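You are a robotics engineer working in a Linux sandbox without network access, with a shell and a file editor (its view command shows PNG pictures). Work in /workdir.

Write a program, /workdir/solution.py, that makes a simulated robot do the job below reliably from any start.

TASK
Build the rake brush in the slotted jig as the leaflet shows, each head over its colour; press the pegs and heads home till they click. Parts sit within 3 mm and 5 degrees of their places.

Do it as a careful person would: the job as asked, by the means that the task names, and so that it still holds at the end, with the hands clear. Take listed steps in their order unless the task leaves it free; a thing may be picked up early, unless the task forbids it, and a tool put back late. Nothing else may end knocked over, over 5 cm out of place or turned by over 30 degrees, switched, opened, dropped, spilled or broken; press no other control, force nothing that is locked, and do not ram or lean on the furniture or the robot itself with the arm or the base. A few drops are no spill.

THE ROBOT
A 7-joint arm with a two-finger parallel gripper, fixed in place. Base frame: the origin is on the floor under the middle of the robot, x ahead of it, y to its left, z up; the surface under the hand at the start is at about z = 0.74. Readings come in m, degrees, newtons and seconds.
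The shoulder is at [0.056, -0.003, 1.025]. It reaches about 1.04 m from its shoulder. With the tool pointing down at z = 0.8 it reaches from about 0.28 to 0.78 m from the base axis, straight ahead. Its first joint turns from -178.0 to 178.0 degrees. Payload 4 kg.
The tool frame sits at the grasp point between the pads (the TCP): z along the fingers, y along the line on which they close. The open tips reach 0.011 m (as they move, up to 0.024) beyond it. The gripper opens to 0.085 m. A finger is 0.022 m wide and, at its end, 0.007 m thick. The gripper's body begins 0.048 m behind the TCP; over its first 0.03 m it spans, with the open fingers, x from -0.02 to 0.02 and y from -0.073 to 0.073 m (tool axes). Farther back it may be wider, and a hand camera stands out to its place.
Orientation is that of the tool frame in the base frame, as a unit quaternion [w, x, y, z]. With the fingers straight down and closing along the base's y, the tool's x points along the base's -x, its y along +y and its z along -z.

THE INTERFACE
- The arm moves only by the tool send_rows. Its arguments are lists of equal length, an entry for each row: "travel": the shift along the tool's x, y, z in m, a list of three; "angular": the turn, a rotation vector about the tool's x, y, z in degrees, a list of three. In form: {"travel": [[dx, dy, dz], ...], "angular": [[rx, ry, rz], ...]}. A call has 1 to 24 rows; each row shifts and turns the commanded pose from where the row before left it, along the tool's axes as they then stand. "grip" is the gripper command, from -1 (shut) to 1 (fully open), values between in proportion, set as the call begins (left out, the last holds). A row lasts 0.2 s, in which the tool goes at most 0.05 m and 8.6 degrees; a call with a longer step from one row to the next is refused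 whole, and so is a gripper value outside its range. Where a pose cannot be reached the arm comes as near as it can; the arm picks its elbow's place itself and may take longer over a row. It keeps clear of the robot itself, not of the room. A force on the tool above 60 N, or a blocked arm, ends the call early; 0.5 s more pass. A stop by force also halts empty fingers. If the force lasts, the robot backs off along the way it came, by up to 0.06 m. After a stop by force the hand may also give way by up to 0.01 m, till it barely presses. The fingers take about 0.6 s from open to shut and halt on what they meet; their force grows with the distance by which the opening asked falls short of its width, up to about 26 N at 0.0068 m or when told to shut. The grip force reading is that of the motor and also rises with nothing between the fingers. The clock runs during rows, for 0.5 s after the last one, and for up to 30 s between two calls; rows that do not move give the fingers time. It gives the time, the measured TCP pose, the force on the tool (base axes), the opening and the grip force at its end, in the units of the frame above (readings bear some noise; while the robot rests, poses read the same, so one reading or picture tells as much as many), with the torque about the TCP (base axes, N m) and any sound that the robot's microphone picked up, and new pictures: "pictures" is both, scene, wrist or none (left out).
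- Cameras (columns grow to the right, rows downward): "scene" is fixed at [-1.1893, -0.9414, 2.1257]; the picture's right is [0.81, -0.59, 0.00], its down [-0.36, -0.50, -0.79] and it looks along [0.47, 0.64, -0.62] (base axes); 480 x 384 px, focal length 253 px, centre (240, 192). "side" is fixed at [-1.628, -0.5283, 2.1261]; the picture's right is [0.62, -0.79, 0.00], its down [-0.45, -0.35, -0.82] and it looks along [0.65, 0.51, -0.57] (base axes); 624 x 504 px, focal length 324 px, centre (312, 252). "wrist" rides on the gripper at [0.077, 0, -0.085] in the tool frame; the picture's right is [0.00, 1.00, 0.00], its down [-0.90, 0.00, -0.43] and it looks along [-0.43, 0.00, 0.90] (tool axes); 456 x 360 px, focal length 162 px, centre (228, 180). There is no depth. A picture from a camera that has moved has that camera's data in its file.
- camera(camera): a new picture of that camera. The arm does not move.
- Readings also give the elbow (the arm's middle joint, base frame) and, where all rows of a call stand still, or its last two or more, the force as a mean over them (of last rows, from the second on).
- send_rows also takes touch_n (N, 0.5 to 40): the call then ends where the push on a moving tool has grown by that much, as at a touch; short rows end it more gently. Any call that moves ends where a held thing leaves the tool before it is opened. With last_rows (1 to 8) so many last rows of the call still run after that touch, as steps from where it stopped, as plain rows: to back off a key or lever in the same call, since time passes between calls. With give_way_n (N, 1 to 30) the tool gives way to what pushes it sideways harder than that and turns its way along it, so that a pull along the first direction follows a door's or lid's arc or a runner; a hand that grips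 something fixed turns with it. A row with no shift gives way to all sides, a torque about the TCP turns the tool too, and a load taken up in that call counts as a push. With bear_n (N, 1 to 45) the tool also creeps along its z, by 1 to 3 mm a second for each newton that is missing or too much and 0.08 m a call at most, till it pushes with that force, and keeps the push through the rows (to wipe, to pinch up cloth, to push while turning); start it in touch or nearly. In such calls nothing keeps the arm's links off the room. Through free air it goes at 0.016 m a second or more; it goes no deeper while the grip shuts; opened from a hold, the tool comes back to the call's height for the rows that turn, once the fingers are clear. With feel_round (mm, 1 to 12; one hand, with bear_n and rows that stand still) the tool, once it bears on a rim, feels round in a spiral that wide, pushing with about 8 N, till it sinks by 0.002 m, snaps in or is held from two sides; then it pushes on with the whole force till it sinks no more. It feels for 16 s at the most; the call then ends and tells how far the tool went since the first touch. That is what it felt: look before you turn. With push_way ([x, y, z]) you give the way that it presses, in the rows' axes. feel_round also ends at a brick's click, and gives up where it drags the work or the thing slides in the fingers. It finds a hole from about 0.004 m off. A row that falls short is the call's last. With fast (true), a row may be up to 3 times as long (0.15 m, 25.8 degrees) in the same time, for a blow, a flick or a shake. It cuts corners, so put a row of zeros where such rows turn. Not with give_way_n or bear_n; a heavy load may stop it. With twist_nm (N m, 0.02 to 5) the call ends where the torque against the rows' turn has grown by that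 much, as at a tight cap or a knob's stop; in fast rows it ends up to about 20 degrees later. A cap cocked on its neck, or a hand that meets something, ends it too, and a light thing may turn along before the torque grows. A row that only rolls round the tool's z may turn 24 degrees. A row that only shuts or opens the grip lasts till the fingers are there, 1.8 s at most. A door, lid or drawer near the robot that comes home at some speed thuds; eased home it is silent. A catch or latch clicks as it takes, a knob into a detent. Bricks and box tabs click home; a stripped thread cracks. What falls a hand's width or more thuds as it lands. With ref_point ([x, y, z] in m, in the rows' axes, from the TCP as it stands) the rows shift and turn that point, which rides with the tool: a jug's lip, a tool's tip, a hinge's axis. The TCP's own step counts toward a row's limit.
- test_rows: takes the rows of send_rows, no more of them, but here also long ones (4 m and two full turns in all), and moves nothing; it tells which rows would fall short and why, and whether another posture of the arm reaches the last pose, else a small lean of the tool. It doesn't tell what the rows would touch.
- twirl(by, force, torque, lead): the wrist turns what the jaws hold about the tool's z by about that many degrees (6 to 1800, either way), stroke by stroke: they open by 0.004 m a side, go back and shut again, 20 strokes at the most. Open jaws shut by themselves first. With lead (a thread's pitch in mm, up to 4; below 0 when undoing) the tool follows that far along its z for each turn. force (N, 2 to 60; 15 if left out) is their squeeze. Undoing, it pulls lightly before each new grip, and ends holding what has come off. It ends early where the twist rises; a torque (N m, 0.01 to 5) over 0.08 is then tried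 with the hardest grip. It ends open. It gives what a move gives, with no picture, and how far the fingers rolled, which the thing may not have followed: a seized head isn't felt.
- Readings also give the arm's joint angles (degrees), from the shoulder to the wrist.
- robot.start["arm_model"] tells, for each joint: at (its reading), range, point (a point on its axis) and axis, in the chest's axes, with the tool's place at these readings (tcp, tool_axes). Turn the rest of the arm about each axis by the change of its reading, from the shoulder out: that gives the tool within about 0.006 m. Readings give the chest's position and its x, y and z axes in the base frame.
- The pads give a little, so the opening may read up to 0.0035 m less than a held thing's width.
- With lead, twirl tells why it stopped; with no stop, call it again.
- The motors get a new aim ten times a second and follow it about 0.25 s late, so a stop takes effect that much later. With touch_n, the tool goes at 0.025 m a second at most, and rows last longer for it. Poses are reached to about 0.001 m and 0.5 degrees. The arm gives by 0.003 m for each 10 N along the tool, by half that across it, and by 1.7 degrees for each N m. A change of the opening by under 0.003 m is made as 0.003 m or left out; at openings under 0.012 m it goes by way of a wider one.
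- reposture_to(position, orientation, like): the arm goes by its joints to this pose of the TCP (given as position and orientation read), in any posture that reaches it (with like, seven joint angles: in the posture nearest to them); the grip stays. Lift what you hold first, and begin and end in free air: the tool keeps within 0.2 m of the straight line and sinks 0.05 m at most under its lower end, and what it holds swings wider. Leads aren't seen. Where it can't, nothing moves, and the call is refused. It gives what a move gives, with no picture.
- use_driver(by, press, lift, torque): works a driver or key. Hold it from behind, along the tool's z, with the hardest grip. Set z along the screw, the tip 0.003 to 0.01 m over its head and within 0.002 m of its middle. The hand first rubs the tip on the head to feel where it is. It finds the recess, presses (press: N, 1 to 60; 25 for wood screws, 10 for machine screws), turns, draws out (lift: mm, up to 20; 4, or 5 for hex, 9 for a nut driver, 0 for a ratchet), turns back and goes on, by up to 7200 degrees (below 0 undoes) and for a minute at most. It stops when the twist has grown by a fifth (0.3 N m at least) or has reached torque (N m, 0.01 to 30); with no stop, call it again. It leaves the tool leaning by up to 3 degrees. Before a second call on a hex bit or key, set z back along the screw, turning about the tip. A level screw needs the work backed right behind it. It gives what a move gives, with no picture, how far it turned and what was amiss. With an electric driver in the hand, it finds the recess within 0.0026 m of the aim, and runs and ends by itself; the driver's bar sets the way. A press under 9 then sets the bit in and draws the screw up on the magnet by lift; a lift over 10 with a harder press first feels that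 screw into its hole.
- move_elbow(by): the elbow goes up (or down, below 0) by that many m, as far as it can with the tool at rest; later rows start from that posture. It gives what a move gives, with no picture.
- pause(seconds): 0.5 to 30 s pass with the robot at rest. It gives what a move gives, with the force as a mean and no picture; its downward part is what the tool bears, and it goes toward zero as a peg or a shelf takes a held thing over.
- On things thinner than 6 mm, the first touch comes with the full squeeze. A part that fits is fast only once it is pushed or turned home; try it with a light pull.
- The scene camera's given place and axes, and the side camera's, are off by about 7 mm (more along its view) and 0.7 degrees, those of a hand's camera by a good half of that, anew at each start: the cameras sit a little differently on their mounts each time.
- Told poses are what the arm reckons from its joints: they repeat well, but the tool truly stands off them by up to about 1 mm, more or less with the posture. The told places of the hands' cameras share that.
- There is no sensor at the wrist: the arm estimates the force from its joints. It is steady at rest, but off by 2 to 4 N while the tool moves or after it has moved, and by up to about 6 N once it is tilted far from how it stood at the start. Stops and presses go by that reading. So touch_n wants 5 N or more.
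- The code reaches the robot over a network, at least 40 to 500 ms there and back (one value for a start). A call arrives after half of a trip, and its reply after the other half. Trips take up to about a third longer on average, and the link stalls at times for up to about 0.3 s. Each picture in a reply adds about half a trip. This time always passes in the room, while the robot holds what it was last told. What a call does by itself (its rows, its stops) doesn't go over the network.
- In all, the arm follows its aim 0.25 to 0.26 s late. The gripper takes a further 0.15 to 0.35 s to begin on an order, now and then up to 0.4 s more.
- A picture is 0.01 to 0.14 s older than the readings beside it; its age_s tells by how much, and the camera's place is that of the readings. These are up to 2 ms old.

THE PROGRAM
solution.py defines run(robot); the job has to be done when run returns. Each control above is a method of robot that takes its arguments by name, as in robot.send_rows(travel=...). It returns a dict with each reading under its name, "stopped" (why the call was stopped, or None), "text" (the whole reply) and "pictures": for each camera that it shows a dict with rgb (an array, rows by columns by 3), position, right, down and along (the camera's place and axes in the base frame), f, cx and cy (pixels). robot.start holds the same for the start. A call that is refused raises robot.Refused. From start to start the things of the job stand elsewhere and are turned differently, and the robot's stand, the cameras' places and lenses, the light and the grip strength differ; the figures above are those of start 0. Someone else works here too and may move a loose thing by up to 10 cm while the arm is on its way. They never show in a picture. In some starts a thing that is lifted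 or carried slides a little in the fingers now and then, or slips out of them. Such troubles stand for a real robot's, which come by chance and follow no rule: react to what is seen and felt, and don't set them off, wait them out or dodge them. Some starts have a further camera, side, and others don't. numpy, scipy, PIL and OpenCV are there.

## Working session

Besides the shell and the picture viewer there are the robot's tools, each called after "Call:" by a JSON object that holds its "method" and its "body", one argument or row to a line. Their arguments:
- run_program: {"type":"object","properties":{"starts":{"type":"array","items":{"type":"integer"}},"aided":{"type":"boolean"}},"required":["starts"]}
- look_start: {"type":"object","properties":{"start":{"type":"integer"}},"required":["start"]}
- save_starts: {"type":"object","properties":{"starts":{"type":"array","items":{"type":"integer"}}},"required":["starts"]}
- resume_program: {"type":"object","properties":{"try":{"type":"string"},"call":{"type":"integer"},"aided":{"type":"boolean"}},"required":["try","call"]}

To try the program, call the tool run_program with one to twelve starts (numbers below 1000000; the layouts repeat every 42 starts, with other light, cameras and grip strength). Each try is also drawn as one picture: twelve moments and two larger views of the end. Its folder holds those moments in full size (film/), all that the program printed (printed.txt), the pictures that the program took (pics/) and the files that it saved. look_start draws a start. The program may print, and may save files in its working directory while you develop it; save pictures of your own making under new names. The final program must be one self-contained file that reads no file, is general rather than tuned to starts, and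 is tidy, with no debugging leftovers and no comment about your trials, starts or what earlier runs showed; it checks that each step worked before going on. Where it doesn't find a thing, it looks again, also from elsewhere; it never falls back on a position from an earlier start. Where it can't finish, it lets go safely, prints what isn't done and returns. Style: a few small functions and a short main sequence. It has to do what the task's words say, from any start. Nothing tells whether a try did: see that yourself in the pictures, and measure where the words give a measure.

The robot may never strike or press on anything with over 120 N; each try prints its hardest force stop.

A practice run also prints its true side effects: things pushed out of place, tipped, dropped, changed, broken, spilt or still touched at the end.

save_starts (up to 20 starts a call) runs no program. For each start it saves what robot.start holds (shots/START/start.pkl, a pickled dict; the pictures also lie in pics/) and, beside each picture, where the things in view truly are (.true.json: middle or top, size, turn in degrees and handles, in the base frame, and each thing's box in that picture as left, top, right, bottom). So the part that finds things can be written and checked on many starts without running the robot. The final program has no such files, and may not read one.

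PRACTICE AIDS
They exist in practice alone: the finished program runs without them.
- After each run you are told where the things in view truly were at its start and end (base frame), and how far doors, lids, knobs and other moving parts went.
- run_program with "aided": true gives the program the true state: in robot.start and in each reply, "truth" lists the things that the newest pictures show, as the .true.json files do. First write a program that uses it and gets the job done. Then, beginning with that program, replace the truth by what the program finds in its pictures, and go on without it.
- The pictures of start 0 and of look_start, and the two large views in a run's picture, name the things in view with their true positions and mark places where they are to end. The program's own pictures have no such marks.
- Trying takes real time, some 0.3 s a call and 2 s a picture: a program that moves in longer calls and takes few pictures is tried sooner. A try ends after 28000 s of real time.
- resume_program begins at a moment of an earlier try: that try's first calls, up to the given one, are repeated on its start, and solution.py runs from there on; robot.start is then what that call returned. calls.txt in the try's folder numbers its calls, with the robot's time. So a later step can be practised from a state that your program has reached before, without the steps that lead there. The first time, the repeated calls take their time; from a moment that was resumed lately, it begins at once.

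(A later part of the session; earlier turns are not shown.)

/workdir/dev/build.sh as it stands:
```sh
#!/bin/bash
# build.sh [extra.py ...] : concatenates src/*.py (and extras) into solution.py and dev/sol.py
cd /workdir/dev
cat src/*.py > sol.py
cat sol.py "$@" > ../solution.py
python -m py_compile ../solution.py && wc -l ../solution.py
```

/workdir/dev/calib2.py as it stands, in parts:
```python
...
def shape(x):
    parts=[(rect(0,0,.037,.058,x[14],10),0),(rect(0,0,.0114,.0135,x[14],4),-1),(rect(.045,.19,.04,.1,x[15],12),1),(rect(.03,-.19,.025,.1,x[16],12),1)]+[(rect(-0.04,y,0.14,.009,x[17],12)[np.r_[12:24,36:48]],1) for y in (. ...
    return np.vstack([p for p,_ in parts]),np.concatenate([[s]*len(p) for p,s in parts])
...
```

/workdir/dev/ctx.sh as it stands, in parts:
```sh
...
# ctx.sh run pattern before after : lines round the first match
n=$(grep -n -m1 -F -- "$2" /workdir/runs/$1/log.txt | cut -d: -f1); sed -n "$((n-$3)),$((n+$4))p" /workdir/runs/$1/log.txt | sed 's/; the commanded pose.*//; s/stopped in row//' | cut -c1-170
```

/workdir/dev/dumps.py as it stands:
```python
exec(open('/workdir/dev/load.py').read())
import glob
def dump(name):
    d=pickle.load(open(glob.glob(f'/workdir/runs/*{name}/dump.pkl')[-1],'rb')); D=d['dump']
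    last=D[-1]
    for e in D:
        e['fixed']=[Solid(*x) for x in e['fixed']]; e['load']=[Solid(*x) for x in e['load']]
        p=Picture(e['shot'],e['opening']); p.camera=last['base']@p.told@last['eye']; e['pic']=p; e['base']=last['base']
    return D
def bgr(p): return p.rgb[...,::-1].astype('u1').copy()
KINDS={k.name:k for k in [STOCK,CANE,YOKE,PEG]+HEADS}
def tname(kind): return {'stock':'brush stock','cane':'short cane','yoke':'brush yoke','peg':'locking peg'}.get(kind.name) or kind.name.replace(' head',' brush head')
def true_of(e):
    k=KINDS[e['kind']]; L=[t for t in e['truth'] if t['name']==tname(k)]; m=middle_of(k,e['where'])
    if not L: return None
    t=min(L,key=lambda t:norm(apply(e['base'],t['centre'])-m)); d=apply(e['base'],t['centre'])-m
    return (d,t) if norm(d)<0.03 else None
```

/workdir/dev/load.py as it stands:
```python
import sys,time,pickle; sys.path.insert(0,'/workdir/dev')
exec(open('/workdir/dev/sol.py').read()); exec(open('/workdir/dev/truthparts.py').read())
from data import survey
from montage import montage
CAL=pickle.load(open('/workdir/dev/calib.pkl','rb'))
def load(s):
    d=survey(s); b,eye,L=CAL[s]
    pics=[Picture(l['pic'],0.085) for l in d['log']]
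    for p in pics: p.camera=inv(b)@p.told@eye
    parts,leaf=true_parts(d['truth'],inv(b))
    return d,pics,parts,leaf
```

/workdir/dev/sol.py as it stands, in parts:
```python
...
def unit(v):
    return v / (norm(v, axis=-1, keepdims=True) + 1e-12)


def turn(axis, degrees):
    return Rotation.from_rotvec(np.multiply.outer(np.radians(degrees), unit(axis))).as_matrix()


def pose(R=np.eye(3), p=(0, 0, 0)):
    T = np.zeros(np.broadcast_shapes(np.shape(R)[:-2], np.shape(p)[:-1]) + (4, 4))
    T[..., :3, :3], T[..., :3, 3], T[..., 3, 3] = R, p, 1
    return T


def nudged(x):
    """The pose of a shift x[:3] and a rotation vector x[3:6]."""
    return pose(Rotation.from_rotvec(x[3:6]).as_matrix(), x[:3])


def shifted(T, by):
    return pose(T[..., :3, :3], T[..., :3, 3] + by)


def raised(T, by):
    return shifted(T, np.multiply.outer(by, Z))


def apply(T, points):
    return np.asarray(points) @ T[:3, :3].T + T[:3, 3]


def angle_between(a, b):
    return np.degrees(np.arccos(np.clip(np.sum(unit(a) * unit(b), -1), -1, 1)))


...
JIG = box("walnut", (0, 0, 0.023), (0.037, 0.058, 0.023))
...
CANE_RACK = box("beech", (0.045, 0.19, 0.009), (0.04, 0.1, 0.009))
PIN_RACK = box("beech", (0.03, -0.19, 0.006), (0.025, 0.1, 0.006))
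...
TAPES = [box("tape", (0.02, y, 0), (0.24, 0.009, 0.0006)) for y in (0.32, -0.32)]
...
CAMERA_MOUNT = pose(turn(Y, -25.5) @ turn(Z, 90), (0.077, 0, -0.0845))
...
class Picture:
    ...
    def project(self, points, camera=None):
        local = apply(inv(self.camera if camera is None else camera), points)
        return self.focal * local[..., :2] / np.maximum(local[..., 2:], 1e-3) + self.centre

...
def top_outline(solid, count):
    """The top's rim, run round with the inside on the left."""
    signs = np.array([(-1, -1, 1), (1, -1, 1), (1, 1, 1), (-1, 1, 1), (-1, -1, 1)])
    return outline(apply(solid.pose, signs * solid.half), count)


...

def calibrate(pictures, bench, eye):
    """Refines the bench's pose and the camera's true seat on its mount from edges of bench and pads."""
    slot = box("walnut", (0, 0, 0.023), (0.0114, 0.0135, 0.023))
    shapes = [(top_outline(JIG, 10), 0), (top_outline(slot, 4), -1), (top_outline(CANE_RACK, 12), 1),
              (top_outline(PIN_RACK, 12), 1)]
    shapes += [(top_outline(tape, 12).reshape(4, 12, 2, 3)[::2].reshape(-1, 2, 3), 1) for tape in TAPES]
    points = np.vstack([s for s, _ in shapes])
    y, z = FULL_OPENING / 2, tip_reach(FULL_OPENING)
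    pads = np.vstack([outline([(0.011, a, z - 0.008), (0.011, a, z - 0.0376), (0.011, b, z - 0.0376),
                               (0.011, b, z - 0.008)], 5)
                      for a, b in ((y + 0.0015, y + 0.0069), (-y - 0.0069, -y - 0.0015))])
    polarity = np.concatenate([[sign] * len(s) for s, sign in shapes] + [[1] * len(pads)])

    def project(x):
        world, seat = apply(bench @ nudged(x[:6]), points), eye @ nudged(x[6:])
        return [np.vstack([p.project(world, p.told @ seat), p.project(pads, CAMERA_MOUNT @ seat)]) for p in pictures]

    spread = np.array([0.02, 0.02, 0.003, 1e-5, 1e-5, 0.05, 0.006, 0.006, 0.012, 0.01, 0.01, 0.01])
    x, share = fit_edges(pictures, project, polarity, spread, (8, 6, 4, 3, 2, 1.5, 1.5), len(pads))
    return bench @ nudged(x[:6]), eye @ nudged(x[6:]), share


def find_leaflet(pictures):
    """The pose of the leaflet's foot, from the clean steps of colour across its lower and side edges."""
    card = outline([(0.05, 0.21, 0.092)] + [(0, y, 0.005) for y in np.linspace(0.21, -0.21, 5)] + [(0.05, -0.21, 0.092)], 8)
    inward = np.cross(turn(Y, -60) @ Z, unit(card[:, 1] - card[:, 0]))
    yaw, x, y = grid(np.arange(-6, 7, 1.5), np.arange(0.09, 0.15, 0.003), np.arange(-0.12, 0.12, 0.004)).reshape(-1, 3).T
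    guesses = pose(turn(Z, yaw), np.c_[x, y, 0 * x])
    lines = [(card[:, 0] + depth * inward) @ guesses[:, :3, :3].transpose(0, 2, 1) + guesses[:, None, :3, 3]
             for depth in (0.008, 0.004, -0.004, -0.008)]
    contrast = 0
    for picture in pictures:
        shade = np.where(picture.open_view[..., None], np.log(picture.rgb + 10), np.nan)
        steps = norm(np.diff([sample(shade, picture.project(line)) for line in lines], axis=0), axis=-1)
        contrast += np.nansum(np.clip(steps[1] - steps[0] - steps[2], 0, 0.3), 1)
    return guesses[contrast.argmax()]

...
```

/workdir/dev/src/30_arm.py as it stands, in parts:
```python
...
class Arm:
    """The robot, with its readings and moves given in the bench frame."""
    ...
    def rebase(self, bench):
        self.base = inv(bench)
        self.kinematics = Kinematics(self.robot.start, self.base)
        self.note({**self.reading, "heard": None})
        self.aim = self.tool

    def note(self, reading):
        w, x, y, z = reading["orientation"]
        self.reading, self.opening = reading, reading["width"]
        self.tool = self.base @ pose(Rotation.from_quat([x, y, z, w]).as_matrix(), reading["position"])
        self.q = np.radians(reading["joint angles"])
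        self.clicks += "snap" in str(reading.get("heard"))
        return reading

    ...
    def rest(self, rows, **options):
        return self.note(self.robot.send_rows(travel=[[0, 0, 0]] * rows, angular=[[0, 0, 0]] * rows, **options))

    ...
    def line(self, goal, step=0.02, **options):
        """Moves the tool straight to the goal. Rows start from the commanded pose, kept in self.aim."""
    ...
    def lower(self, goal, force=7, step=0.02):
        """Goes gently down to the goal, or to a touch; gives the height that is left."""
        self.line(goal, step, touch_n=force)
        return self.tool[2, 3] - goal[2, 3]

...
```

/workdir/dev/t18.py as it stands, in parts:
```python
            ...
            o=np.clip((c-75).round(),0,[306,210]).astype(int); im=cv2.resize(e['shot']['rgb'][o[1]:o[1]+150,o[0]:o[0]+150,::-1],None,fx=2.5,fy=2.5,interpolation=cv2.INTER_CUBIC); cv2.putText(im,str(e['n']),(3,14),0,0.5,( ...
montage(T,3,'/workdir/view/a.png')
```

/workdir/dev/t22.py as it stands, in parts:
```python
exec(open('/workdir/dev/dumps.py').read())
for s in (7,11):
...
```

```bash
cd /workdir/runs; show(){ n=$(grep -n "$2" $1/log.txt | sed -n "${4:-1}p" | cut -d: -f1); echo "--- $1"; sed -n "$((n-$3)),$((n+12))p" $1/log.txt | sed 's/; the commanded pose.*//; s/stopped in row//; s/{.stops so far[^}]*}//' | grep -E "touch_n|hover|before|enter|snap|thud|!!" | cut -c1-130; }; show 022_start12 "pecks 2" 8; show 022_start15 "pecks 5" 17; show 022_start15 "pecks 3" 11; show 022_start19 "pecks 5" 17; show 022_start15 "pecks 4" 14;  show 022_start18 "pecks 3" 11; show 022_start14 "pecks 2" 8; show 022_start19 "pecks 2" 8; grep -E "pick cost|hover peg|before release peg|enter.*pecks [0-9][0-9]*$" 022_start18/log.txt | tail -22
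```

```text
--- 022_start12
   hover heather head true-est [1.3, 0.8, -0.3] tilt 0/0
   #551 t1048 send {'touch_n': 7} [0.4, -8.1, 204.0] w17.8 [2.4, -0.6, 0.2]  10: TOUCH
   #554 t1052 send {'touch_n': 7} [0.0, -9.7, 200.6] w17.8 [1.9, -0.6, 1.5]  6: TOUCH
  enter True pecks 2
   #561 t1060 send  [1.3, -10.7, 194.3] w17.8 [1.8, -0.2, 11.0]  {'heard': 'snap', 'stops so far': '2, the hardest at 62 N'}
   before release heather head true-est [0.2, 0.9, -0.3] tilt 1/1
--- 022_start15
   hover hemp head true-est [-0.3, 0.3, 0.7] tilt 1/0
   #453 t784 send {'touch_n': 7} [0.4, -30.0, 206.7] w18.1 [1.0, -3.4, 0.6]  9: TOUCH
   #456 t787 send {'touch_n': 7} [-0.1, -32.2, 208.0] w18.1 [-0.6, -2.6, 1.8]  4: TOUCH
   #459 t791 send {'touch_n': 7} [0.5, -28.1, 204.9] w18.1 [-0.6, -1.1, 1.3]  6: TOUCH
   #462 t794 send {'touch_n': 7} [2.7, -31.5, 207.6] w18.1 [0.7, -2.3, 2.1]  4: TOUCH
   #465 t798 send {'touch_n': 7} [-2.0, -28.9, 198.7] w18.1 [0.7, -2.4, 1.8]  7: TOUCH
  enter True pecks 5
   #471 t804 send  [-0.6, -29.3, 192.7] w18.1 [-0.5, -3.1, 9.6]  {'heard': 'snap'}
   before release hemp head true-est [-0.5, 1.8, 0.2] tilt 5/0
--- 022_start15
   hover heather head true-est [-0.1, 1.2, 4.4] tilt 45/0
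   #507 t874 send {'touch_n': 7} [0.9, -4.9, 205.4] w17.8 [0.4, 0.9, 1.6]  10: TOUCH
   #510 t878 send {'touch_n': 7} [1.7, -6.2, 206.2] w17.8 [-0.4, 0.0, 1.3]  5: TOUCH
   #513 t882 send {'touch_n': 7} [1.1, -2.2, 193.2] w17.8 [-0.6, 1.0, 5.1]  
  enter True pecks 3
   before release heather head true-est [-0.7, 0.3, 3.9] tilt 46/1
   #522 t891 send  [1.2, 22.2, 219.7] w26.6 [0.8, -1.2, 0.6]  {'heard': 'thud'}
--- 022_start19
   hover heather head true-est [0.6, 0.1, 0.1] tilt 1/0
   #475 t832 send {'touch_n': 7} [-0.6, -3.5, 220.3] w18.3 [-0.6, -2.0, -0.0]  9: TOUCH
   #478 t836 send {'touch_n': 7} [-0.5, -4.7, 220.8] w18.3 [-0.9, -2.5, 0.9]  5: TOUCH
   #481 t839 send {'touch_n': 7} [0.1, -1.0, 220.4] w18.3 [-1.3, -3.0, 1.3]  5: TOUCH
   #484 t842 send {'touch_n': 7} [1.8, -4.2, 220.7] w18.3 [-0.9, -2.7, 2.0]  5: TOUCH
   #487 t846 send {'touch_n': 7} [-1.5, -1.7, 211.5] w18.3 [0.2, -3.6, 1.4]  8: TOUCH
  enter True pecks 5
   #494 t854 send  [-1.2, -3.0, 205.4] w18.3 [0.4, -4.0, 11.7]  {'heard': 'snap'}
   before release heather head true-est [0.5, 0.2, 0.5] tilt 2/1
--- 022_start15
   hover stock true-est [-0.2, 0.2, -0.3] tilt 0/0
   #143 t302 send {'touch_n': 7} [-17.1, 0.2, 101.0] w25.9 [-0.1, -1.7, -0.7]  9: TOUCH
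   #146 t306 send {'touch_n': 7} [-19.4, -0.3, 103.0] w25.9 [-0.1, -0.5, -0.5]  4: TOUCH
   #149 t309 send {'touch_n': 7} [-14.9, 0.2, 102.9] w25.9 [-0.7, -2.0, 0.0]  5: TOUCH
   #152 t313 send {'touch_n': 7} [-17.4, -1.0, 80.7] w25.9 [3.7, -0.6, 0.8]  
  enter True pecks 4
   before release stock true-est [-0.8, -0.7, -0.6] tilt 0/0
--- 022_start18
   hover stock true-est [-0.8, 0.1, 4.5] tilt 0/0
   #95 t201 send {'touch_n': 7} [-17.4, -0.5, 102.9] w26.0 [0.3, -0.2, 5.5]  8: TOUCH
   #98 t205 send {'touch_n': 7} [-19.7, -0.3, 102.7] w26.0 [0.2, -0.4, 3.6]  5: TOUCH
   #101 t209 send {'touch_n': 7} [-15.2, 0.0, 80.8] w26.0 [-0.4, 0.2, 4.3]  
  enter True pecks 3
   before release stock true-est [0.1, 0.7, 3.6] tilt 0/0
--- 022_start14
   hover peg true-est [-0.5, 0.8, -1.3] tilt 2/0
   #396 t646 send {'touch_n': 7} [0.1, 86.3, 179.9] w12.8 [3.5, -0.7, 1.7]  8: TOUCH
   #399 t650 send {'touch_n': 7} [0.2, 84.1, 167.5] w12.8 [2.4, -1.9, -1.0]  8: TOUCH
  enter True pecks 2
   before release peg true-est [-0.5, 1.6, -0.9] tilt 4/0
   #407 t662 send {'touch_n': 6} [0.7, 66.1, 180.6] w0.0 [2.0, 0.7, 3.4]  3: TOUCH
--- 022_start19
   hover peg true-est [-1.0, 1.5, -0.4] tilt 7/0
   #330 t580 send {'touch_n': 7} [-17.5, -76.4, 177.2] w12.8 [0.4, -0.4, 3.3]  10: TOUCH
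   #333 t584 send {'touch_n': 7} [-14.7, -75.4, 163.0] w12.8 [1.5, -1.2, 2.6]  9: TOUCH
  enter True pecks 2
   before release peg true-est [-2.2, -0.5, -0.5] tilt 7/1
   #341 t597 send {'touch_n': 6} [0.2, -66.7, 181.6] w0.0 [0.3, -1.1, 2.3]  3: TOUCH
  pick cost 4.3 w6/22 [102.0, 207.0, 27.0] z [ 0.13  0.03 -0.99] goal [-140.0, 150.0, 7.0] put z [ 0.13 -0.   -0.99]
  pick cost 4.3 w6/22 [102.0, 206.0, 27.0] z [ 0.12  0.05 -0.99] goal [-140.0, 150.0, 7.0] put z [ 0.13 -0.   -0.99]
  pick cost 4.4 w6/32 [102.0, 207.0, 27.0] z [ 0.13  0.03 -0.99] goal [-140.0, 150.0, 7.0] put z [ 0.13 -0.   -0.99]
  pick cost 4.3 w6/22 [102.0, 207.0, 27.0] z [ 0.13  0.03 -0.99] goal [-140.0, 150.0, 7.0] put z [ 0.13 -0.   -0.99]
  pick cost 4.1 w6/22 [100.0, 205.0, 27.0] z [ 0.13  0.03 -0.99] goal [-140.0, 150.0, 7.0] put z [ 0.13 -0.   -0.99]
   hover peg true-est [2.9, 0.6, 2.3] tilt 91/90
   before release peg true-est [2.8, 0.7, 2.9] tilt 91/90
  pick cost 3.6 w13/30 [-97.0, 149.0, 29.0] z [-0.38 -0.   -0.92] goal [0.0, 66.0, 113.0] put z [ 0.46 -0.8  -0.38]
   hover peg true-est [0.1, 2.7, 1.9] tilt 0/0
  enter True pecks 10
   before release peg true-est [-1.3, 5.6, 1.9] tilt 11/0
  pick cost 3.6 w13/24 [-25.0, 200.0, 29.0] z [-0.15  0.35 -0.92] goal [0.0, 66.0, 113.0] put z [ 0.46 -0.8  -0.38]
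   hover peg true-est [0.1, 1.5, 1.1] tilt 1/0
  enter True pecks 9
   before release peg true-est [-1.6, 5.8, 1.7] tilt 16/0
  pick cost 3.0 w13/19 [-20.0, 165.0, 29.0] z [ 0.02  0.13 -0.99] goal [-140.0, 150.0, 7.0] put z [-0.13 -0.   -0.99]
   hover peg true-est [-0.0, 0.0, 3.3] tilt 89/90
   before release peg true-est [0.8, -0.3, 4.3] tilt 89/90
  pick cost 2.9 w13/30 [-103.0, 151.0, 28.0] z [-0.25 -0.01 -0.97] goal [0.0, 66.0, 113.0] put z [ 0.46 -0.8  -0.38]
   hover peg true-est [0.1, 1.8, 1.8] tilt 0/0
  enter True pecks 20
   before release peg true-est [-0.9, 3.6, 2.2] tilt 11/0
```

```bash
cd /workdir/runs; for f in 021*/log.txt 022*/log.txt; do echo -n "$f "; grep -m1 calib $f | cut -c1-90 | tr '\n' ' '; python3 - $f <<'EOF'
import sys,re,numpy as np
t=open(sys.argv[1]).read()
def med(p):
    v=[eval(x) for x in re.findall(p+r'.*?true-est (\[.*?\])',t)]; v=np.array([a for a in v if np.abs(a).max()<6])
    return np.median(v,0).round(1).tolist() if len(v) else None
print('loc',med('located'),'held',med('held'),'hov',med('hover'),'mnt',med('mounted cane'))
EOF
done
```

```text
021_start0/log.txt calib 0.93 [438.1, -509.3, 738.4] yaw -44.98 [0.4, -1.8, 13.5] 0.3s loc [0.2, 0.2, 1.5] held [0.2, 0.1, 1.7] hov [0.0, 0.0, 1.8] mnt [0.4, 0.7, 1.6]
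021_start10/log.txt calib 0.91 [669.8, -99.4, 739.6] yaw 0.18 [-3.5, -1.8, -0.2] 0.2s loc [0.0, -0.5, 0.1] held [-0.1, -0.7, 0.0] hov [0.4, -0.2, 0.6] mnt [1.1, 0.4, 0.4]
021_start11/log.txt calib 0.93 [620.7, -199.7, 740.2] yaw 0.07 [1.1, -2.1, -6.3] 0.2s loc [-0.6, -0.2, -0.5] held [-0.2, -0.3, -0.2] hov [-0.2, 0.0, -0.0] mnt [-0.6, -0.3, -0.2]
021_start2/log.txt calib 0.89 [570.3, -0.1, 739.9] yaw 0.06 [-2.4, -3.8, 4.1] 0.3s loc [-0.3, 0.3, -0.2] held [-0.0, 0.3, 0.1] hov [-0.0, 0.2, 0.4] mnt [0.7, 0.1, 0.1]
021_start3/log.txt calib 0.92 [620.4, -99.5, 739.7] yaw 0.07 [-1.6, -2.6, 0.6] 0.3s loc [-0.6, -0.6, 0.0] held [-0.3, -0.4, 0.1] hov [-0.3, -0.2, 0.2] mnt [-0.4, -0.5, 0.3]
021_start4/log.txt calib 0.93 [670.7, -49.8, 740.0] yaw 0.07 [-1.5, -2.8, 5.3] 0.2s loc [-0.8, 0.0, -0.3] held [-0.2, -0.0, 0.2] hov [0.0, 0.1, 0.0] mnt [-0.7, -0.2, 0.0]
021_start7/log.txt calib 0.87 [519.2, -150.5, 739.0] yaw 0.04 [3.0, -0.8, 4.9] 0.2s loc [0.7, 0.4, 0.7] held [1.0, 0.5, 0.8] hov [0.8, 0.6, 0.8] mnt [0.8, 0.5, 1.0]
021_start9/log.txt calib 0.89 [671.0, -99.2, 740.3] yaw 0.14 [-1.0, -1.7, -3.4] 0.3s loc [-0.9, -0.7, -0.6] held [-0.7, -0.6, -0.3] hov [-0.3, -0.4, 0.5] mnt [0.0, -0.8, -0.3]
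022_start12/log.txt calib 0.9 [669.3, -99.9, 739.3] yaw 0.11 [-0.4, 1.6, -0.4] 0.2s loc [0.3, 0.0, 0.4] held [0.6, -0.3, 0.5] hov [0.4, -0.1, 0.5] mnt [0.7, -0.1, 0.7]
022_start13/log.txt calib 0.92 [670.0, -100.5, 739.6] yaw -0.04 [-2.3, -6.9, 8.7] 0.3s loc [-0.4, 0.0, -0.1] held [-0.2, 0.6, 0.2] hov [0.0, 0.3, 0.2] mnt [1.0, 0.5, 0.4]
022_start14/log.txt calib 0.91 [620.4, -100.3, 739.8] yaw 0.03 [-3.2, 2.0, -5.1] 0.3s loc [-0.6, 0.4, -0.1] held [-0.2, 0.4, 0.1] hov [0.1, 0.4, 0.0] mnt [0.6, 0.3, 0.2]
022_start15/log.txt calib 0.92 [620.9, -149.3, 740.0] yaw 0.09 [1.2, 1.2, -3.7] 0.4s loc [-1.7, -1.2, -0.3] held [-0.9, -0.4, -0.2] hov [-0.3, -0.4, 0.4] mnt [-0.9, -0.7, 0.0]
022_start16/log.txt calib 0.93 [669.7, -99.7, 739.6] yaw 0.07 [-0.6, -3.9, -2.1] 0.2s loc [0.4, -0.2, 0.1] held [0.6, -0.3, 0.3] hov [0.1, -0.1, 0.9] mnt [0.3, -0.3, 0.4]
022_start17/log.txt calib 0.9 [520.5, -99.9, 740.1] yaw 0.07 [-0.7, -2.0, -4.7] 0.2s loc [-0.4, 0.2, -0.4] held [-0.3, 0.2, -0.3] hov [0.0, 0.1, 0.0] mnt [0.5, -0.1, -0.1]
022_start18/log.txt calib 0.74 [667.6, -49.7, 736.5] yaw 0.04 [-2.1, 0.2, -5.8] 0.2s loc [2.2, 0.2, 3.0] held [2.0, -0.1, 3.6] hov [0.7, -0.3, 2.6] mnt [2.5, -0.3, 3.5]
022_start19/log.txt calib 0.85 [650.7, 156.0, 739.9] yaw 45.16 [1.6, 3.0, 2.9] 0.3s loc [-0.9, 0.2, -0.2] held [-0.1, -0.3, -0.1] hov [-0.2, -0.6, 0.4] mnt [0.2, -0.3, 0.1]
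```

```bash
cd /workdir/dev; cat > t23.py <<'EOF'
exec(open('/workdir/dev/dumps.py').read())
import sys
kind=sys.argv[1]; tiles=[]
for name in sys.argv[2:]:
    for e in dump(name):
        if e.get('tag')=='hover' and e['kind'].endswith(kind) and e['where'][2,2]>0.9:
            p=e['pic']; k=KINDS[e['kind']]; c=p.project(apply(e['where'],0.3*k.length*Z)); r=40
            im=cv2.getRectSubPix(e['shot']['rgb'][...,::-1].copy(),(2*r,2*r),(float(c[0]),float(c[1]))); im=cv2.resize(im,(240,240),interpolation=cv2.INTER_CUBIC)
            im=(255*(im/255.)**0.7).astype('u1')
            v=unit(apply(e['where'],0*Z)-p.camera[:3,3]); cv2.putText(im,'%s view%.0f lean%.0f'%(name[-7:],angle_between(v,-Z),angle_between(e['tool'][:3,2],-Z)),(2,14),0,0.45,(0,255,255),1); tiles.append(im)
tiles=tiles[:15]
while len(tiles)%5: tiles.append(0*tiles[0])
cv2.imwrite('/workdir/view/a.png',np.vstack([np.hstack(tiles[i:i+5]) for i in range(0,len(tiles),5)]))
EOF
python t23.py peg 022_start12 022_start13 022_start14 022_start15 022_start16 022_start17 022_start18 022_start19
```

```text
(no output)
```

View /workdir/view/a.png

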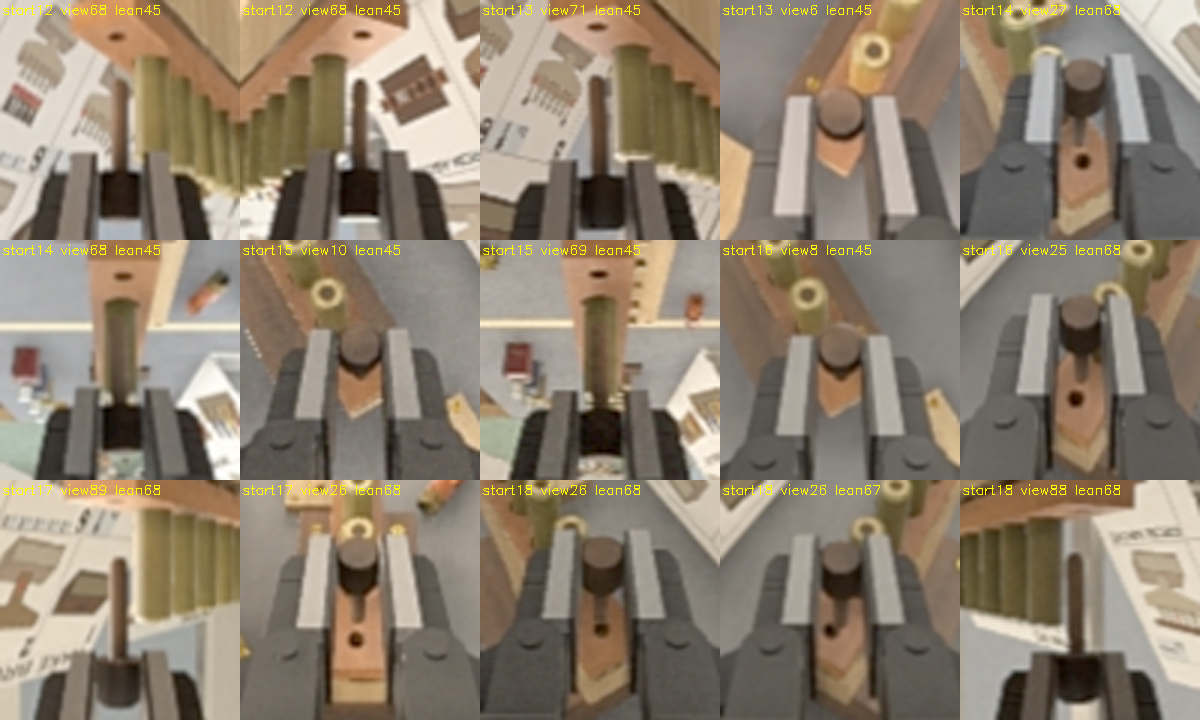

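```bash
cd /workdir/dev; cat > t24.py <<'EOF'
exec(open('/workdir/dev/dumps.py').read())
import inspect
src=open('/workdir/dev/sol.py').read(); i=src.index('def calibrate('); j=src.index('def find_leaflet')
exec(src[i:j].replace('def calibrate','def cal2').replace('0.02, 0.02, 0.003,','0.02, 0.02, 1e-5,'))
for name in ['021_start%d'%s for s in (0,2,3,4,7,9,10,11)]+['022_start%d'%s for s in range(12,20)]:
    D=dump(name); k=[i for i,e in enumerate(D) if len(e['parts'])][0]; E=D[k-11:k]; pics=[e['pic'] for e in E]; place=inv(D[-1]['base'])
    st=[t for e in D[-8:] for t in (e['truth'] or []) if t['name']=='brush stock'][-1]['centre']
    p0=place.copy(); p0[2,3]=0.74
    a=calibrate(pics,place,np.eye(4)); b=cal2(pics,p0,np.eye(4))
    f=lambda r:'%.2f xyz %s eye %s %s'%(r[2],((r[0][:3,3]-[*st[:2],0.74])*1000).round(1),(r[1][:3,3]*1000).round(1),np.degrees(Rotation.from_matrix(r[1][:3,:3]).as_rotvec()).round(2))
    print(name[4:],f(a),'|',f(b))
EOF
python t24.py; cat exp4.py | head -30
```

```text
start0 0.92 xyz [ 0.1  0.7 -1.6] eye [ 0.4 -1.8 13.5] [ 0.06 -0.47  0.58] | 0.90 xyz [ 0.1  0.7 -0. ] eye [ 0.4 -1.2 12. ] [ 0.09 -0.46  0.59]
start2 0.89 xyz [ 0.3 -0.1 -0.1] eye [-2.4 -3.8  4.1] [-0.06  0.03  0.14] | 0.89 xyz [ 0.3 -0.1 -0. ] eye [-2.4 -3.9  4. ] [-0.07  0.03  0.14]
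start3 0.91 xyz [ 0.4  0.5 -0.3] eye [-1.6 -2.6  0.6] [ 0.16 -0.01 -0.32] | 0.91 xyz [ 0.4  0.5 -0. ] eye [-1.7 -2.7  0.3] [ 0.14  0.01 -0.31]
start4 0.93 xyz [0.7 0.2 0. ] eye [-1.5 -2.8  5.3] [ 0.09 -0.22 -0.12] | 0.93 xyz [0.7 0.2 0. ] eye [-1.4 -2.8  5.4] [ 0.09 -0.22 -0.12]
start7 0.87 xyz [-0.8 -0.5 -1. ] eye [ 3.  -0.8  4.9] [-0.19  0.07 -0.38] | 0.87 xyz [-0.9 -0.5 -0. ] eye [ 3.  -0.3  4. ] [-0.16  0.06 -0.37]
start9 0.89 xyz [1.  0.8 0.3] eye [-1.  -1.7 -3.4] [ 0.39  0.19 -0.59] | 0.89 xyz [1.  0.7 0. ] eye [-1.  -1.6 -3.1] [ 0.41  0.21 -0.58]
start10 0.91 xyz [-0.2 -0.4 -0.4] eye [-3.5 -1.8 -0.2] [-0.36  0.07  0.2 ] | 0.89 xyz [-0.3 -0.4 -0. ] eye [-3.5 -1.7 -0.6] [-0.37  0.08  0.2 ]
start11 0.93 xyz [0.7 0.3 0.2] eye [ 1.1 -2.1 -6.3] [-0.28  0.   -0.05] | 0.94 xyz [0.7 0.3 0. ] eye [ 1.1 -2.2 -6.1] [-0.28  0.01 -0.05]
start12 0.90 xyz [-0.7  0.1 -0.7] eye [-0.4  1.6 -0.4] [-0.11  0.06 -0.16] | 0.89 xyz [-0.8  0.1 -0. ] eye [-0.4  1.9 -1. ] [-0.11  0.06 -0.17]
start13 0.92 xyz [-0.  -0.5 -0.4] eye [-2.3 -6.9  8.7] [ 0.2  -0.19  0.3 ] | 0.92 xyz [-0.1 -0.5 -0. ] eye [-2.3 -6.7  8.3] [ 0.2  -0.19  0.29]
start14 0.91 xyz [ 0.4 -0.3 -0.2] eye [-3.2  2.  -5.1] [ 0.09  0.06 -0.18] | 0.91 xyz [ 0.4 -0.3 -0. ] eye [-3.2  2.  -5.2] [ 0.08  0.05 -0.18]
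start15 0.92 xyz [ 0.9  0.7 -0. ] eye [ 1.2  1.2 -3.7] [-0.2  -0.18  0.15] | 0.92 xyz [ 0.9  0.7 -0. ] eye [ 1.2  1.2 -3.8] [-0.2  -0.18  0.15]
start16 0.93 xyz [-0.3  0.3 -0.4] eye [-0.6 -3.9 -2.1] [ 0.1   0.17 -0.12] | 0.93 xyz [-0.3  0.3 -0. ] eye [-0.6 -3.8 -2.5] [ 0.09  0.17 -0.12]
start17 0.90 xyz [0.5 0.1 0.1] eye [-0.7 -2.  -4.7] [ 0.03 -0.19  0.12] | 0.90 xyz [0.5 0.1 0. ] eye [-0.7 -2.  -4.6] [ 0.04 -0.19  0.12]
start18 0.74 xyz [-2.4  1.3 -3.5] eye [-2.1  0.2 -5.8] [0.06 0.18 0.01] | 0.67 xyz [-2.6  1.2 -0. ] eye [-1.7  1.3 -8.8] [0.12 0.06 0.  ]
start19 0.85 xyz [-0.3 -0.  -0.1] eye [1.6 3.  2.9] [ 0.03 -0.26  0.  ] | 0.85 xyz [-0.3 -0.  -0. ] eye [1.6 3.  2.8] [ 0.03 -0.27  0.  ]
import pickle
def run(robot):
    arm=Arm(robot); out=[]
    cam=robot.start['pictures']['side']; c=np.array(cam['position']); print(c,robot.start['pictures']['scene']['position'])
    arm.swing(np.radians([-50,10,0,70,0,60,0]))
    h=np.degrees(np.arctan2(c[1],c[0])); h=np.sign(h)*min(abs(h)-35,120)
    try:
        for a in np.linspace(-50,h,5): arm.swing(np.radians([a,10,0,70,0,60,0]))
        for roll in (0,45,90,135,-45,-90):
            arm.swing(np.radians([h,30,0,40,0,20,roll])); arm.rest(1)
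            out.append((arm.tool,robot.camera(camera='side')['pictures']['side'],robot.camera(camera='scene')['pictures']['scene']))
    except Trouble as e: print(e)
    pickle.dump(out,open('hand.pkl','wb'))
```

```bash
cd /workdir/dev; cat > t25.py <<'EOF'
exec(open('/workdir/dev/dumps.py').read())
src=open('/workdir/dev/sol.py').read(); i=src.index('def calibrate('); j=src.index('def find_leaflet')
code=src[i:j].replace('def calibrate','def cal2').replace('0.02, 0.02, 0.003,','0.02, 0.02, 1e-5,').replace('0.01, 0.01, 0.01])','0.01, 0.01, 0.01, 0.02, 0.02, 0.02,0.02])').replace('nudged(x[6:])','nudged(x[6:12])').replace('), share','), share, x[12:]')
code=code.replace('return [np.vstack([p.project(world, p.told @ seat), p.project(pads, CAMERA_MOUNT @ seat)]) for p in pictures]','return [lens(p,np.vstack([p.project(world, p.told @ seat), p.project(pads, CAMERA_MOUNT @ seat)]),x[12:]) for p in pictures]')
exec(code)
def lens(p,u,k):
    v=(u-p.centre)/p.focal; r2=np.minimum(np.sum(v*v,-1,keepdims=True),4); return p.centre+p.focal*(v*(1+k[0]+k[1]*r2)+k[2:])
for name in ['021_start%d'%s for s in (0,2,7,9)]+['022_start%d'%s for s in (12,15,18,19)]:
    D=dump(name); k=[i for i,e in enumerate(D) if len(e['parts'])][0]; E=D[k-11:k]; pics=[e['pic'] for e in E]; place=inv(D[-1]['base'])
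    st=[t for e in D[-8:] for t in (e['truth'] or []) if t['name']=='brush stock'][-1]['centre']
    p0=place.copy(); p0[2,3]=0.74
    b=cal2(pics,p0,np.eye(4))
    f=lambda r:'%.2f xyz %s eye %s %s'%(r[2],((r[0][:3,3]-[*st[:2],0.74])*1000).round(1),(r[1][:3,3]*1000).round(1),np.degrees(Rotation.from_matrix(r[1][:3,:3]).as_rotvec()).round(2))
    print(name[4:],f(b),b[3].round(4),pics[0].focal,pics[0].rgb.shape,[round(e['shot']['age_s'],2) for e in E][:3])
D=dump('022_start18'); k=[i for i,e in enumerate(D) if len(e['parts'])][0]; E=D[k-11:k]
ims=[]
for e in (E[1],E[2],E[8],E[9]):
    p=e['pic']; im=cv2.resize(e['shot']['rgb'][...,::-1].copy(),None,fx=3,fy=3,interpolation=cv2.INTER_CUBIC)
    for s in [JIG,CANE_RACK,PIN_RACK]+TAPES:
        for u in p.project(top_outline(s,12)[:,0]): cv2.circle(im,tuple(np.int32(np.round(u*3+1))),1,(0,0,255),-1)
    c=p.project(0.03*Z)*3; ims.append(cv2.getRectSubPix(im,(700,420),(float(np.clip(c[0],350,im.shape[1]-350)),float(c[1]))))
cv2.imwrite('/workdir/view/a.png',np.vstack([np.hstack(ims[:2]),np.hstack(ims[2:])]))
EOF
python t25.py
```

```text
start0 0.91 xyz [ 0.2  0.7 -0. ] eye [ 0.4 -1.9 14. ] [ 0.21 -0.47  0.58] [-0.0089  0.0004 -0.     -0.0049] 161.8 (360, 456, 3) [0.03, 0.04, 0.05]
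start2 0.88 xyz [ 0.1  0.  -0. ] eye [-2.1 -4.1  3.8] [-0.04  0.05  0.14] [ 0.0014 -0.      0.002  -0.0025] 161.8 (360, 456, 3) [0.05, 0.05, 0.03]
start7 0.89 xyz [-0.9 -0.5 -0. ] eye [ 3.2 -1.1  5.2] [-0.05  0.1  -0.35] [-0.0056  0.0009  0.0022 -0.0053] 161.8 (360, 456, 3) [0.04, 0.04, 0.05]
start9 0.89 xyz [1.2 0.7 0. ] eye [-1.  -1.4 -3. ] [ 0.3   0.2  -0.58] [ 0.0003 -0.0015 -0.0002  0.0034] 161.8 (360, 456, 3) [0.04, 0.03, 0.03]
start12 0.90 xyz [-0.8  0.1 -0. ] eye [-0.3  1.4 -0.3] [ 0.01  0.08 -0.16] [-0.0033  0.0009  0.0009 -0.0049] 161.8 (360, 456, 3) [0.02, 0.02, 0.03]
start15 0.92 xyz [ 0.9  0.7 -0. ] eye [ 1.4  1.2 -3.9] [-0.21 -0.15  0.16] [ 0.0007 -0.0004  0.0017  0.0004] 161.8 (360, 456, 3) [0.03, 0.03, 0.03]
start18 0.72 xyz [-2.5  1.1 -0. ] eye [-1.6 -0.5 -4.9] [ 0.31  0.14 -0.  ] [-0.0182  0.0025  0.0023 -0.0105] 161.8 (360, 456, 3) [0.02, 0.03, 0.04]
start19 0.85 xyz [-0.3 -0.1 -0. ] eye [1.7 2.9 2.8] [ 0.05 -0.26  0.  ] [ 0.0002  0.0001  0.0003 -0.001 ] 161.8 (360, 456, 3) [0.07, 0.07, 0.09]
```

View /workdir/view/a.png

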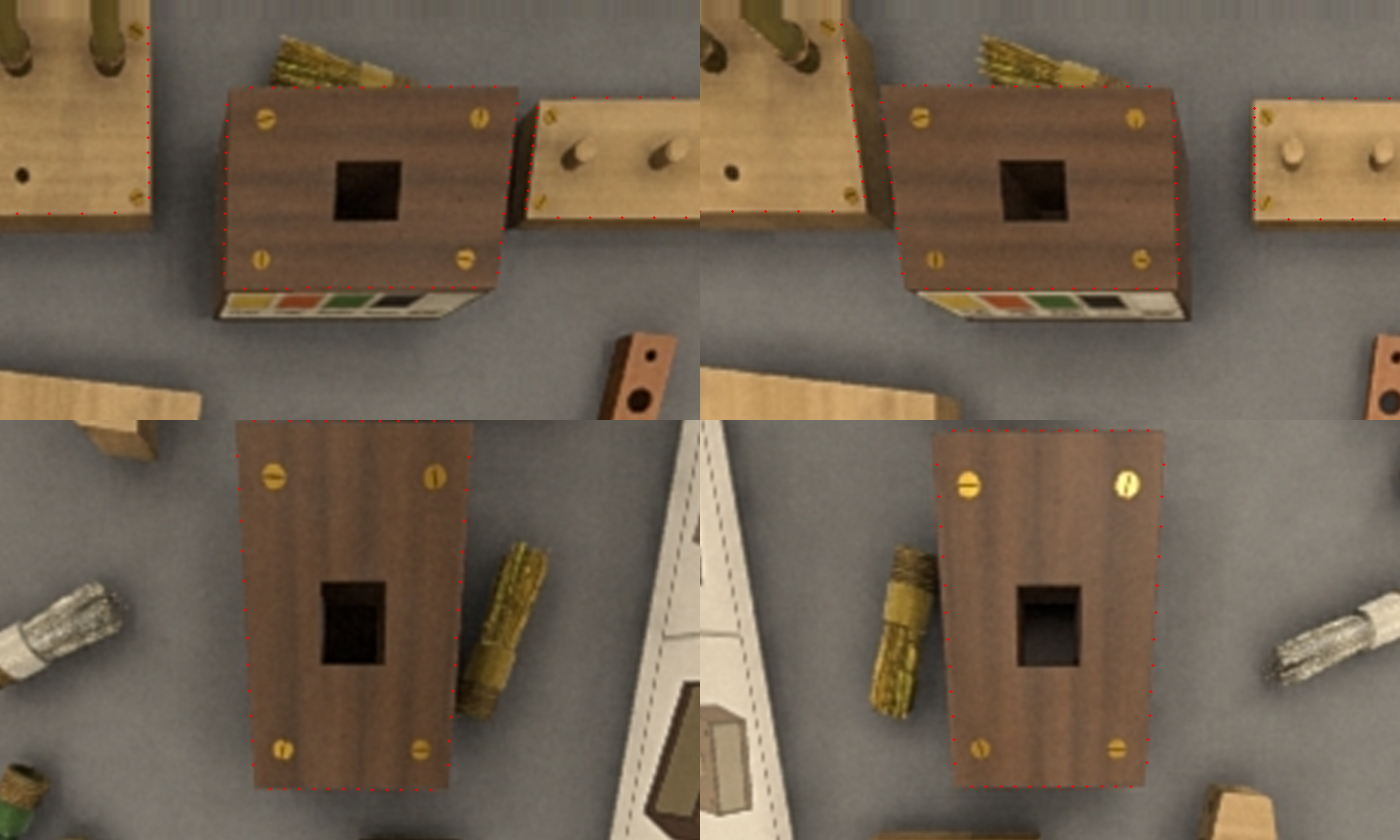

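```bash
cd /workdir/dev; cat > exp5.py <<'EOF'
def run(robot):
    arm=Arm(robot); arm.rebase(pose(turn(Z,-0.04),(0.670,-0.1005,0.7396)))
    def st(tag):
        r=arm.rest(2,pictures='wrist'); L=[t for t in r['truth'] if t['name']=='locking peg' and apply(arm.base,t['centre'])[1]>0.04]
        print(tag,(arm.tool[:3,3]*1000).round(1),'aim z %.1f'%(arm.aim[2,3]*1000),np.round(r['contact_force'],1),[((apply(arm.base,t['centre'])*1000).round(1).tolist(),t['tilt']) for t in L])
    def stir(radius,n=12,rounds=2):
        a=np.linspace(0,2*np.pi*rounds,n*rounds+1); p=radius*np.c_[np.cos(a)-1,np.sin(a),0*a]
        d=np.diff(p,axis=0)@arm.aim[:3,:3]; arm.note(robot.send_rows(travel=d.tolist(),angular=(0*d).tolist()))
    st('hover'); home=shifted(arm.aim,np.array([0.0085,0.004,0]))
    arm.line(home); arm.lower(raised(home,-0.02),5,step=0.001); st('touch'); zc=arm.aim.copy()
    for p in (0.001,0.002,0.003,0.004):
        arm.line(raised(zc,-p),step=0.001); st('preload %.0f'%(p*1000)); stir(0.002); st(' stirred')
    arm.line(raised(zc,0.005)); st('up')
EOF
./build.sh exp5.py
```

```text
1324 ../solution.py
```

Call:
{"method": "resume_program", "body": {
  "try": "022_start13",
  "call": 429,
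  "aided": true
}}

```text
start 13: the program ran to its end; ended at 840 s after 22 calls; force stops 0; side effects: rake peg1 is still touched; picture: runs/023_start13/film.png
truly, at the start (base frame, m): brush stock middle [0.557, 0.04, 0.751], turned -73.0 degrees; brush yoke middle [0.733, -0.1, 0.745], turned 96.0 degrees; short cane middle [0.737, 0.172, 0.778], turned -90.0 degrees; short cane middle [0.737, 0.131, 0.778], turned -90.0 degrees; short cane middle [0.737, 0.09, 0.778], turned -90.0 degrees; short cane middle [0.737, 0.049, 0.778], turned -90.0 degrees; short cane middle [0.737, 0.008, 0.778], turned -90.0 degrees; flax brush head middle [0.742, -0.448, 0.749], turned 73.0 degrees; pine brush head middle [0.552, -0.276, 0.749], turned 4.0 degrees; rush brush head middle [0.529, -0.118, 0.749], turned 45.0 degrees; heather brush head middle [0.753, -0.193, 0.755], turned -7.0 degrees; hemp brush head middle [0.578, -0.124, 0.749], turned -171.0 degrees; locking peg middle [0.658, 0.012, 0.746], turned -101.0 degrees; locking peg middle [0.553, -0.227, 0.746], turned 3.0 degrees; twine bridle middle [0.56, 0.285, 0.749], turned -90.0 degrees; brass collar middle [0.56, 0.36, 0.751], turned -90.0 degrees
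truly, at the end (base frame, m): brush stock middle [0.67, -0.1, 0.802], turned -90.0 degrees; brush yoke middle [0.67, -0.101, 0.868], turned 90.0 degrees; short cane middle [0.67, -0.056, 0.875], turned 178.0 degrees; short cane middle [0.67, -0.078, 0.875], turned -180.0 degrees; short cane middle [0.67, -0.1, 0.875], turned -180.0 degrees; short cane middle [0.67, -0.122, 0.875], turned -91.0 degrees; short cane middle [0.67, -0.144, 0.875], turned -90.0 degrees; flax brush head middle [0.742, -0.448, 0.749], turned 73.0 degrees; pine brush head middle [0.552, -0.276, 0.749], turned 4.0 degrees; rush brush head middle [0.529, -0.118, 0.749], turned 45.0 degrees; heather brush head middle [0.551, -0.34, 0.749], turned 91.0 degrees; hemp brush head middle [0.582, -0.159, 0.749], turned -2.0 degrees; locking peg middle [0.678, -0.03, 0.897], turned 133.0 degrees; rake brush leaflet middle [0.894, -0.1, 0.873], turned -90.0 degrees
hover [-10.7  83.5 195.7] aim z 195.8 [-0.8 -2.3 -0.9] [([-1.0, 66.5, 168.4], 2)]
touch [ -1.5  87.9 180.7] aim z 180.7 [ 0.  -1.2 -0.8] [([8.0, 70.5, 153.4], 2)]
preload 1 [ -1.6  88.3 180.3] aim z 179.7 [ 0.4 -0.8  0.3] [([8.0, 71.5, 153.4], 2)]
 stirred [ -1.7  87.8 180. ] aim z 179.7 [ 0.  -0.5  1.4] [([8.0, 70.5, 152.4], 2)]
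preload 2 [ -1.8  88.3 179.4] aim z 178.7 [-0.1 -0.3  3.2] [([8.0, 71.5, 152.4], 2)]
 stirred [ -2.3  86.9 179.6] aim z 178.7 [ 0.6 -0.7  1.9] [([7.0, 70.5, 152.4], 2)]
preload 3 [ -2.1  87.  179.4] aim z 177.7 [ 0.2 -0.2  3. ] [([8.0, 70.5, 152.4], 2)]
 stirred [ -2.5  86.9 179.4] aim z 177.7 [0.1 0.  4.5] [([7.0, 70.5, 152.4], 2)]
preload 4 [ -1.4  87.3 179.4] aim z 176.7 [ 0.1 -0.7  5.4] [([8.0, 70.5, 152.4], 2)]
 stirred [ -1.8  87.1 179.4] aim z 176.7 [1.3 0.7 5.5] [([7.0, 70.5, 152.4], 2)]
up [ -1.8  87.6 184.9] aim z 185.7 [ 0.9 -0.9  0.1] [([8.0, 70.5, 157.4], 2)]
```

```bash
cd /workdir/runs; grep -h "press .* head" 02[12]*/log.txt | sort | uniq -c; grep -B9 "missed the peg" 022_start18/log.txt | grep -E "located|pick cost|touch|grip': -1|missed" | sed 's/; the commanded pose.*//' | cut -c1-150 | head -24; grep -B8 -A1 "left the tool" 022_start19/log.txt | cut -c1-140 | head -12;  grep -B9 "missed the peg" 022_start16/log.txt 022_start13/log.txt -h| grep -E "located|pick cost|touch|grip': -1|missed" | cut -c1-150
```

```text
     12   press flax head
      1   press heather head
  located peg [105.0, 203.0, 7.0] true-est [2.7, -0.3, 3.0] tilt 90/90 1.7s
  pick cost 4.4 w6/22 [102.0, 204.0, 27.0] z [ 0.12  0.04 -0.99] goal [-140.0, 150.0, 7.0] put z [ 0.13 -0.   -0.99]
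   #411 t697 send {'touch_n': 7} [102.0, 204.4, 26.8] w22.4 [0.3, -1.2, 1.9]  
   #412 t698 send {'grip': -1.0} [102.2, 204.5, 27.9] w13.2 [0.1, -0.8, 2.0]  
!! pick the fingers missed the peg
  located peg [104.0, 205.0, 7.0] true-est [2.2, -0.1, 3.0] tilt 90/90 2.2s
  pick cost 4.2 w6/22 [102.0, 205.0, 27.0] z [ 0.12  0.04 -0.99] goal [-140.0, 150.0, 7.0] put z [ 0.13 -0.   -0.99]
   #441 t764 send {'touch_n': 7} [101.3, 205.0, 27.3] w22.4 [0.6, 0.2, 0.6]  
   #442 t766 send {'grip': -1.0} [101.3, 205.0, 27.2] w13.2 [0.6, -0.0, 0.7]  
!! pick the fingers missed the peg
  located peg [105.0, 205.0, 7.0] true-est [2.1, -0.3, 3.0] tilt 90/90 1.6s
  pick cost 4.3 w6/22 [102.0, 205.0, 27.0] z [ 0.12  0.04 -0.99] goal [-140.0, 150.0, 7.0] put z [ 0.13 -0.   -0.99]
   #471 t834 send {'touch_n': 7} [101.2, 205.0, 27.1] w22.1 [0.1, -0.2, 2.3]  
   #472 t836 send {'grip': -1.0} [101.2, 205.1, 27.5] w12.9 [-0.0, 0.0, 1.9]  
!! pick the fingers missed the peg
  located peg [105.0, 205.0, 7.0] true-est [2.0, 0.3, 3.0] tilt 90/90 2.0s
  pick cost 4.3 w6/22 [102.0, 207.0, 27.0] z [ 0.13  0.03 -0.99] goal [-140.0, 150.0, 7.0] put z [ 0.13 -0.   -0.99]
   #501 t905 send {'touch_n': 7} [101.3, 207.2, 26.9] w22.7 [-1.2, -0.5, 2.2]  
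   #502 t906 send {'grip': -1.0} [101.3, 207.1, 28.1] w13.2 [-1.8, -0.8, 1.9]  
!! pick the fingers missed the peg
  located peg [105.0, 207.0, 7.0] true-est [2.8, -0.1, 3.0] tilt 90/90 2.1s
  pick cost 4.3 w6/22 [102.0, 206.0, 27.0] z [ 0.12  0.05 -0.99] goal [-140.0, 150.0, 7.0] put z [ 0.13 -0.   -0.99]
   #531 t976 send {'touch_n': 7} [102.5, 205.5, 26.7] w22.4 [-0.2, -0.1, 1.3]  
   #532 t977 send {'grip': -1.0} [102.5, 205.7, 27.9] w12.9 [-0.6, 0.0, 2.2]  
   #589 t1031 send  [-116.9, 6.2, 58.4] w18.0 [0.2, -2.3, -0.8]  
   held pine head true-est [-0.1, 0.8, -0.1] tilt 90/90
   #590 t1035 repo  [-117.3, 6.4, 358.7] w18.0 [-0.5, -3.2, -1.0]  
   REFUSED reposture_to it found no way there; nothing moved
   #591 t1040 repo  [63.8, 20.2, 519.2] w18.0 [0.5, -3.0, 0.2]  
   REFUSED reposture_to it found no way there; nothing moved
   #592 t1042 repo  [41.3, 43.8, 490.0] w18.0 [0.9, -1.9, 0.7]  
   #593 t1045 repo  [-78.2, 16.4, 414.4] w18.0 [-0.2, -0.2, 0.3]  
   #594 t1046 repo  [-76.5, 16.5, 417.8] w0.0 [-1.8, -0.8, -0.1] the held thing left the tool; the commanded pose is now the measured one {'
!! mount the arm was stopped: the held thing left the tool; the commanded pose is now the measured one
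   #595 t1047 send  [-77.0, 16.4, 448.4] w0.0 [-0.5, -1.3, -1.2]  {'heard': 'thud, thud, thud'}
  located peg [102.0, 175.0, 7.0] true-est [0.1, -0.2, -0.1] tilt 90/90 2.1s
  pick cost 6.5 w41/52 [102.0, 173.0, 28.0] z [ 0.25 -0.05 -0.97] goal [-140.0, 210.0, 7.0] put z [ 0.   -0.26 -0.97]
   #373 t622 send {'touch_n': 7} [101.8, 173.0, 28.5] w52.0 [-2.0, -0.5, -1.0]  
   #374 t624 send {'grip': -1.0} [101.9, 173.4, 29.6] w16.8 [-1.3, -0.1, 0.7]  
!! pick the fingers missed the peg
   #497 t938 send {'touch_n': 7} [-20.5, 113.8, 30.9] w24.3 [-1.2, -2.5, 2.2]  
   #498 t940 send {'grip': -1.0} [-20.2, 115.1, 33.9] w0.0 [-3.2, -1.2, 7.5]  
!! pick the fingers missed the peg
```

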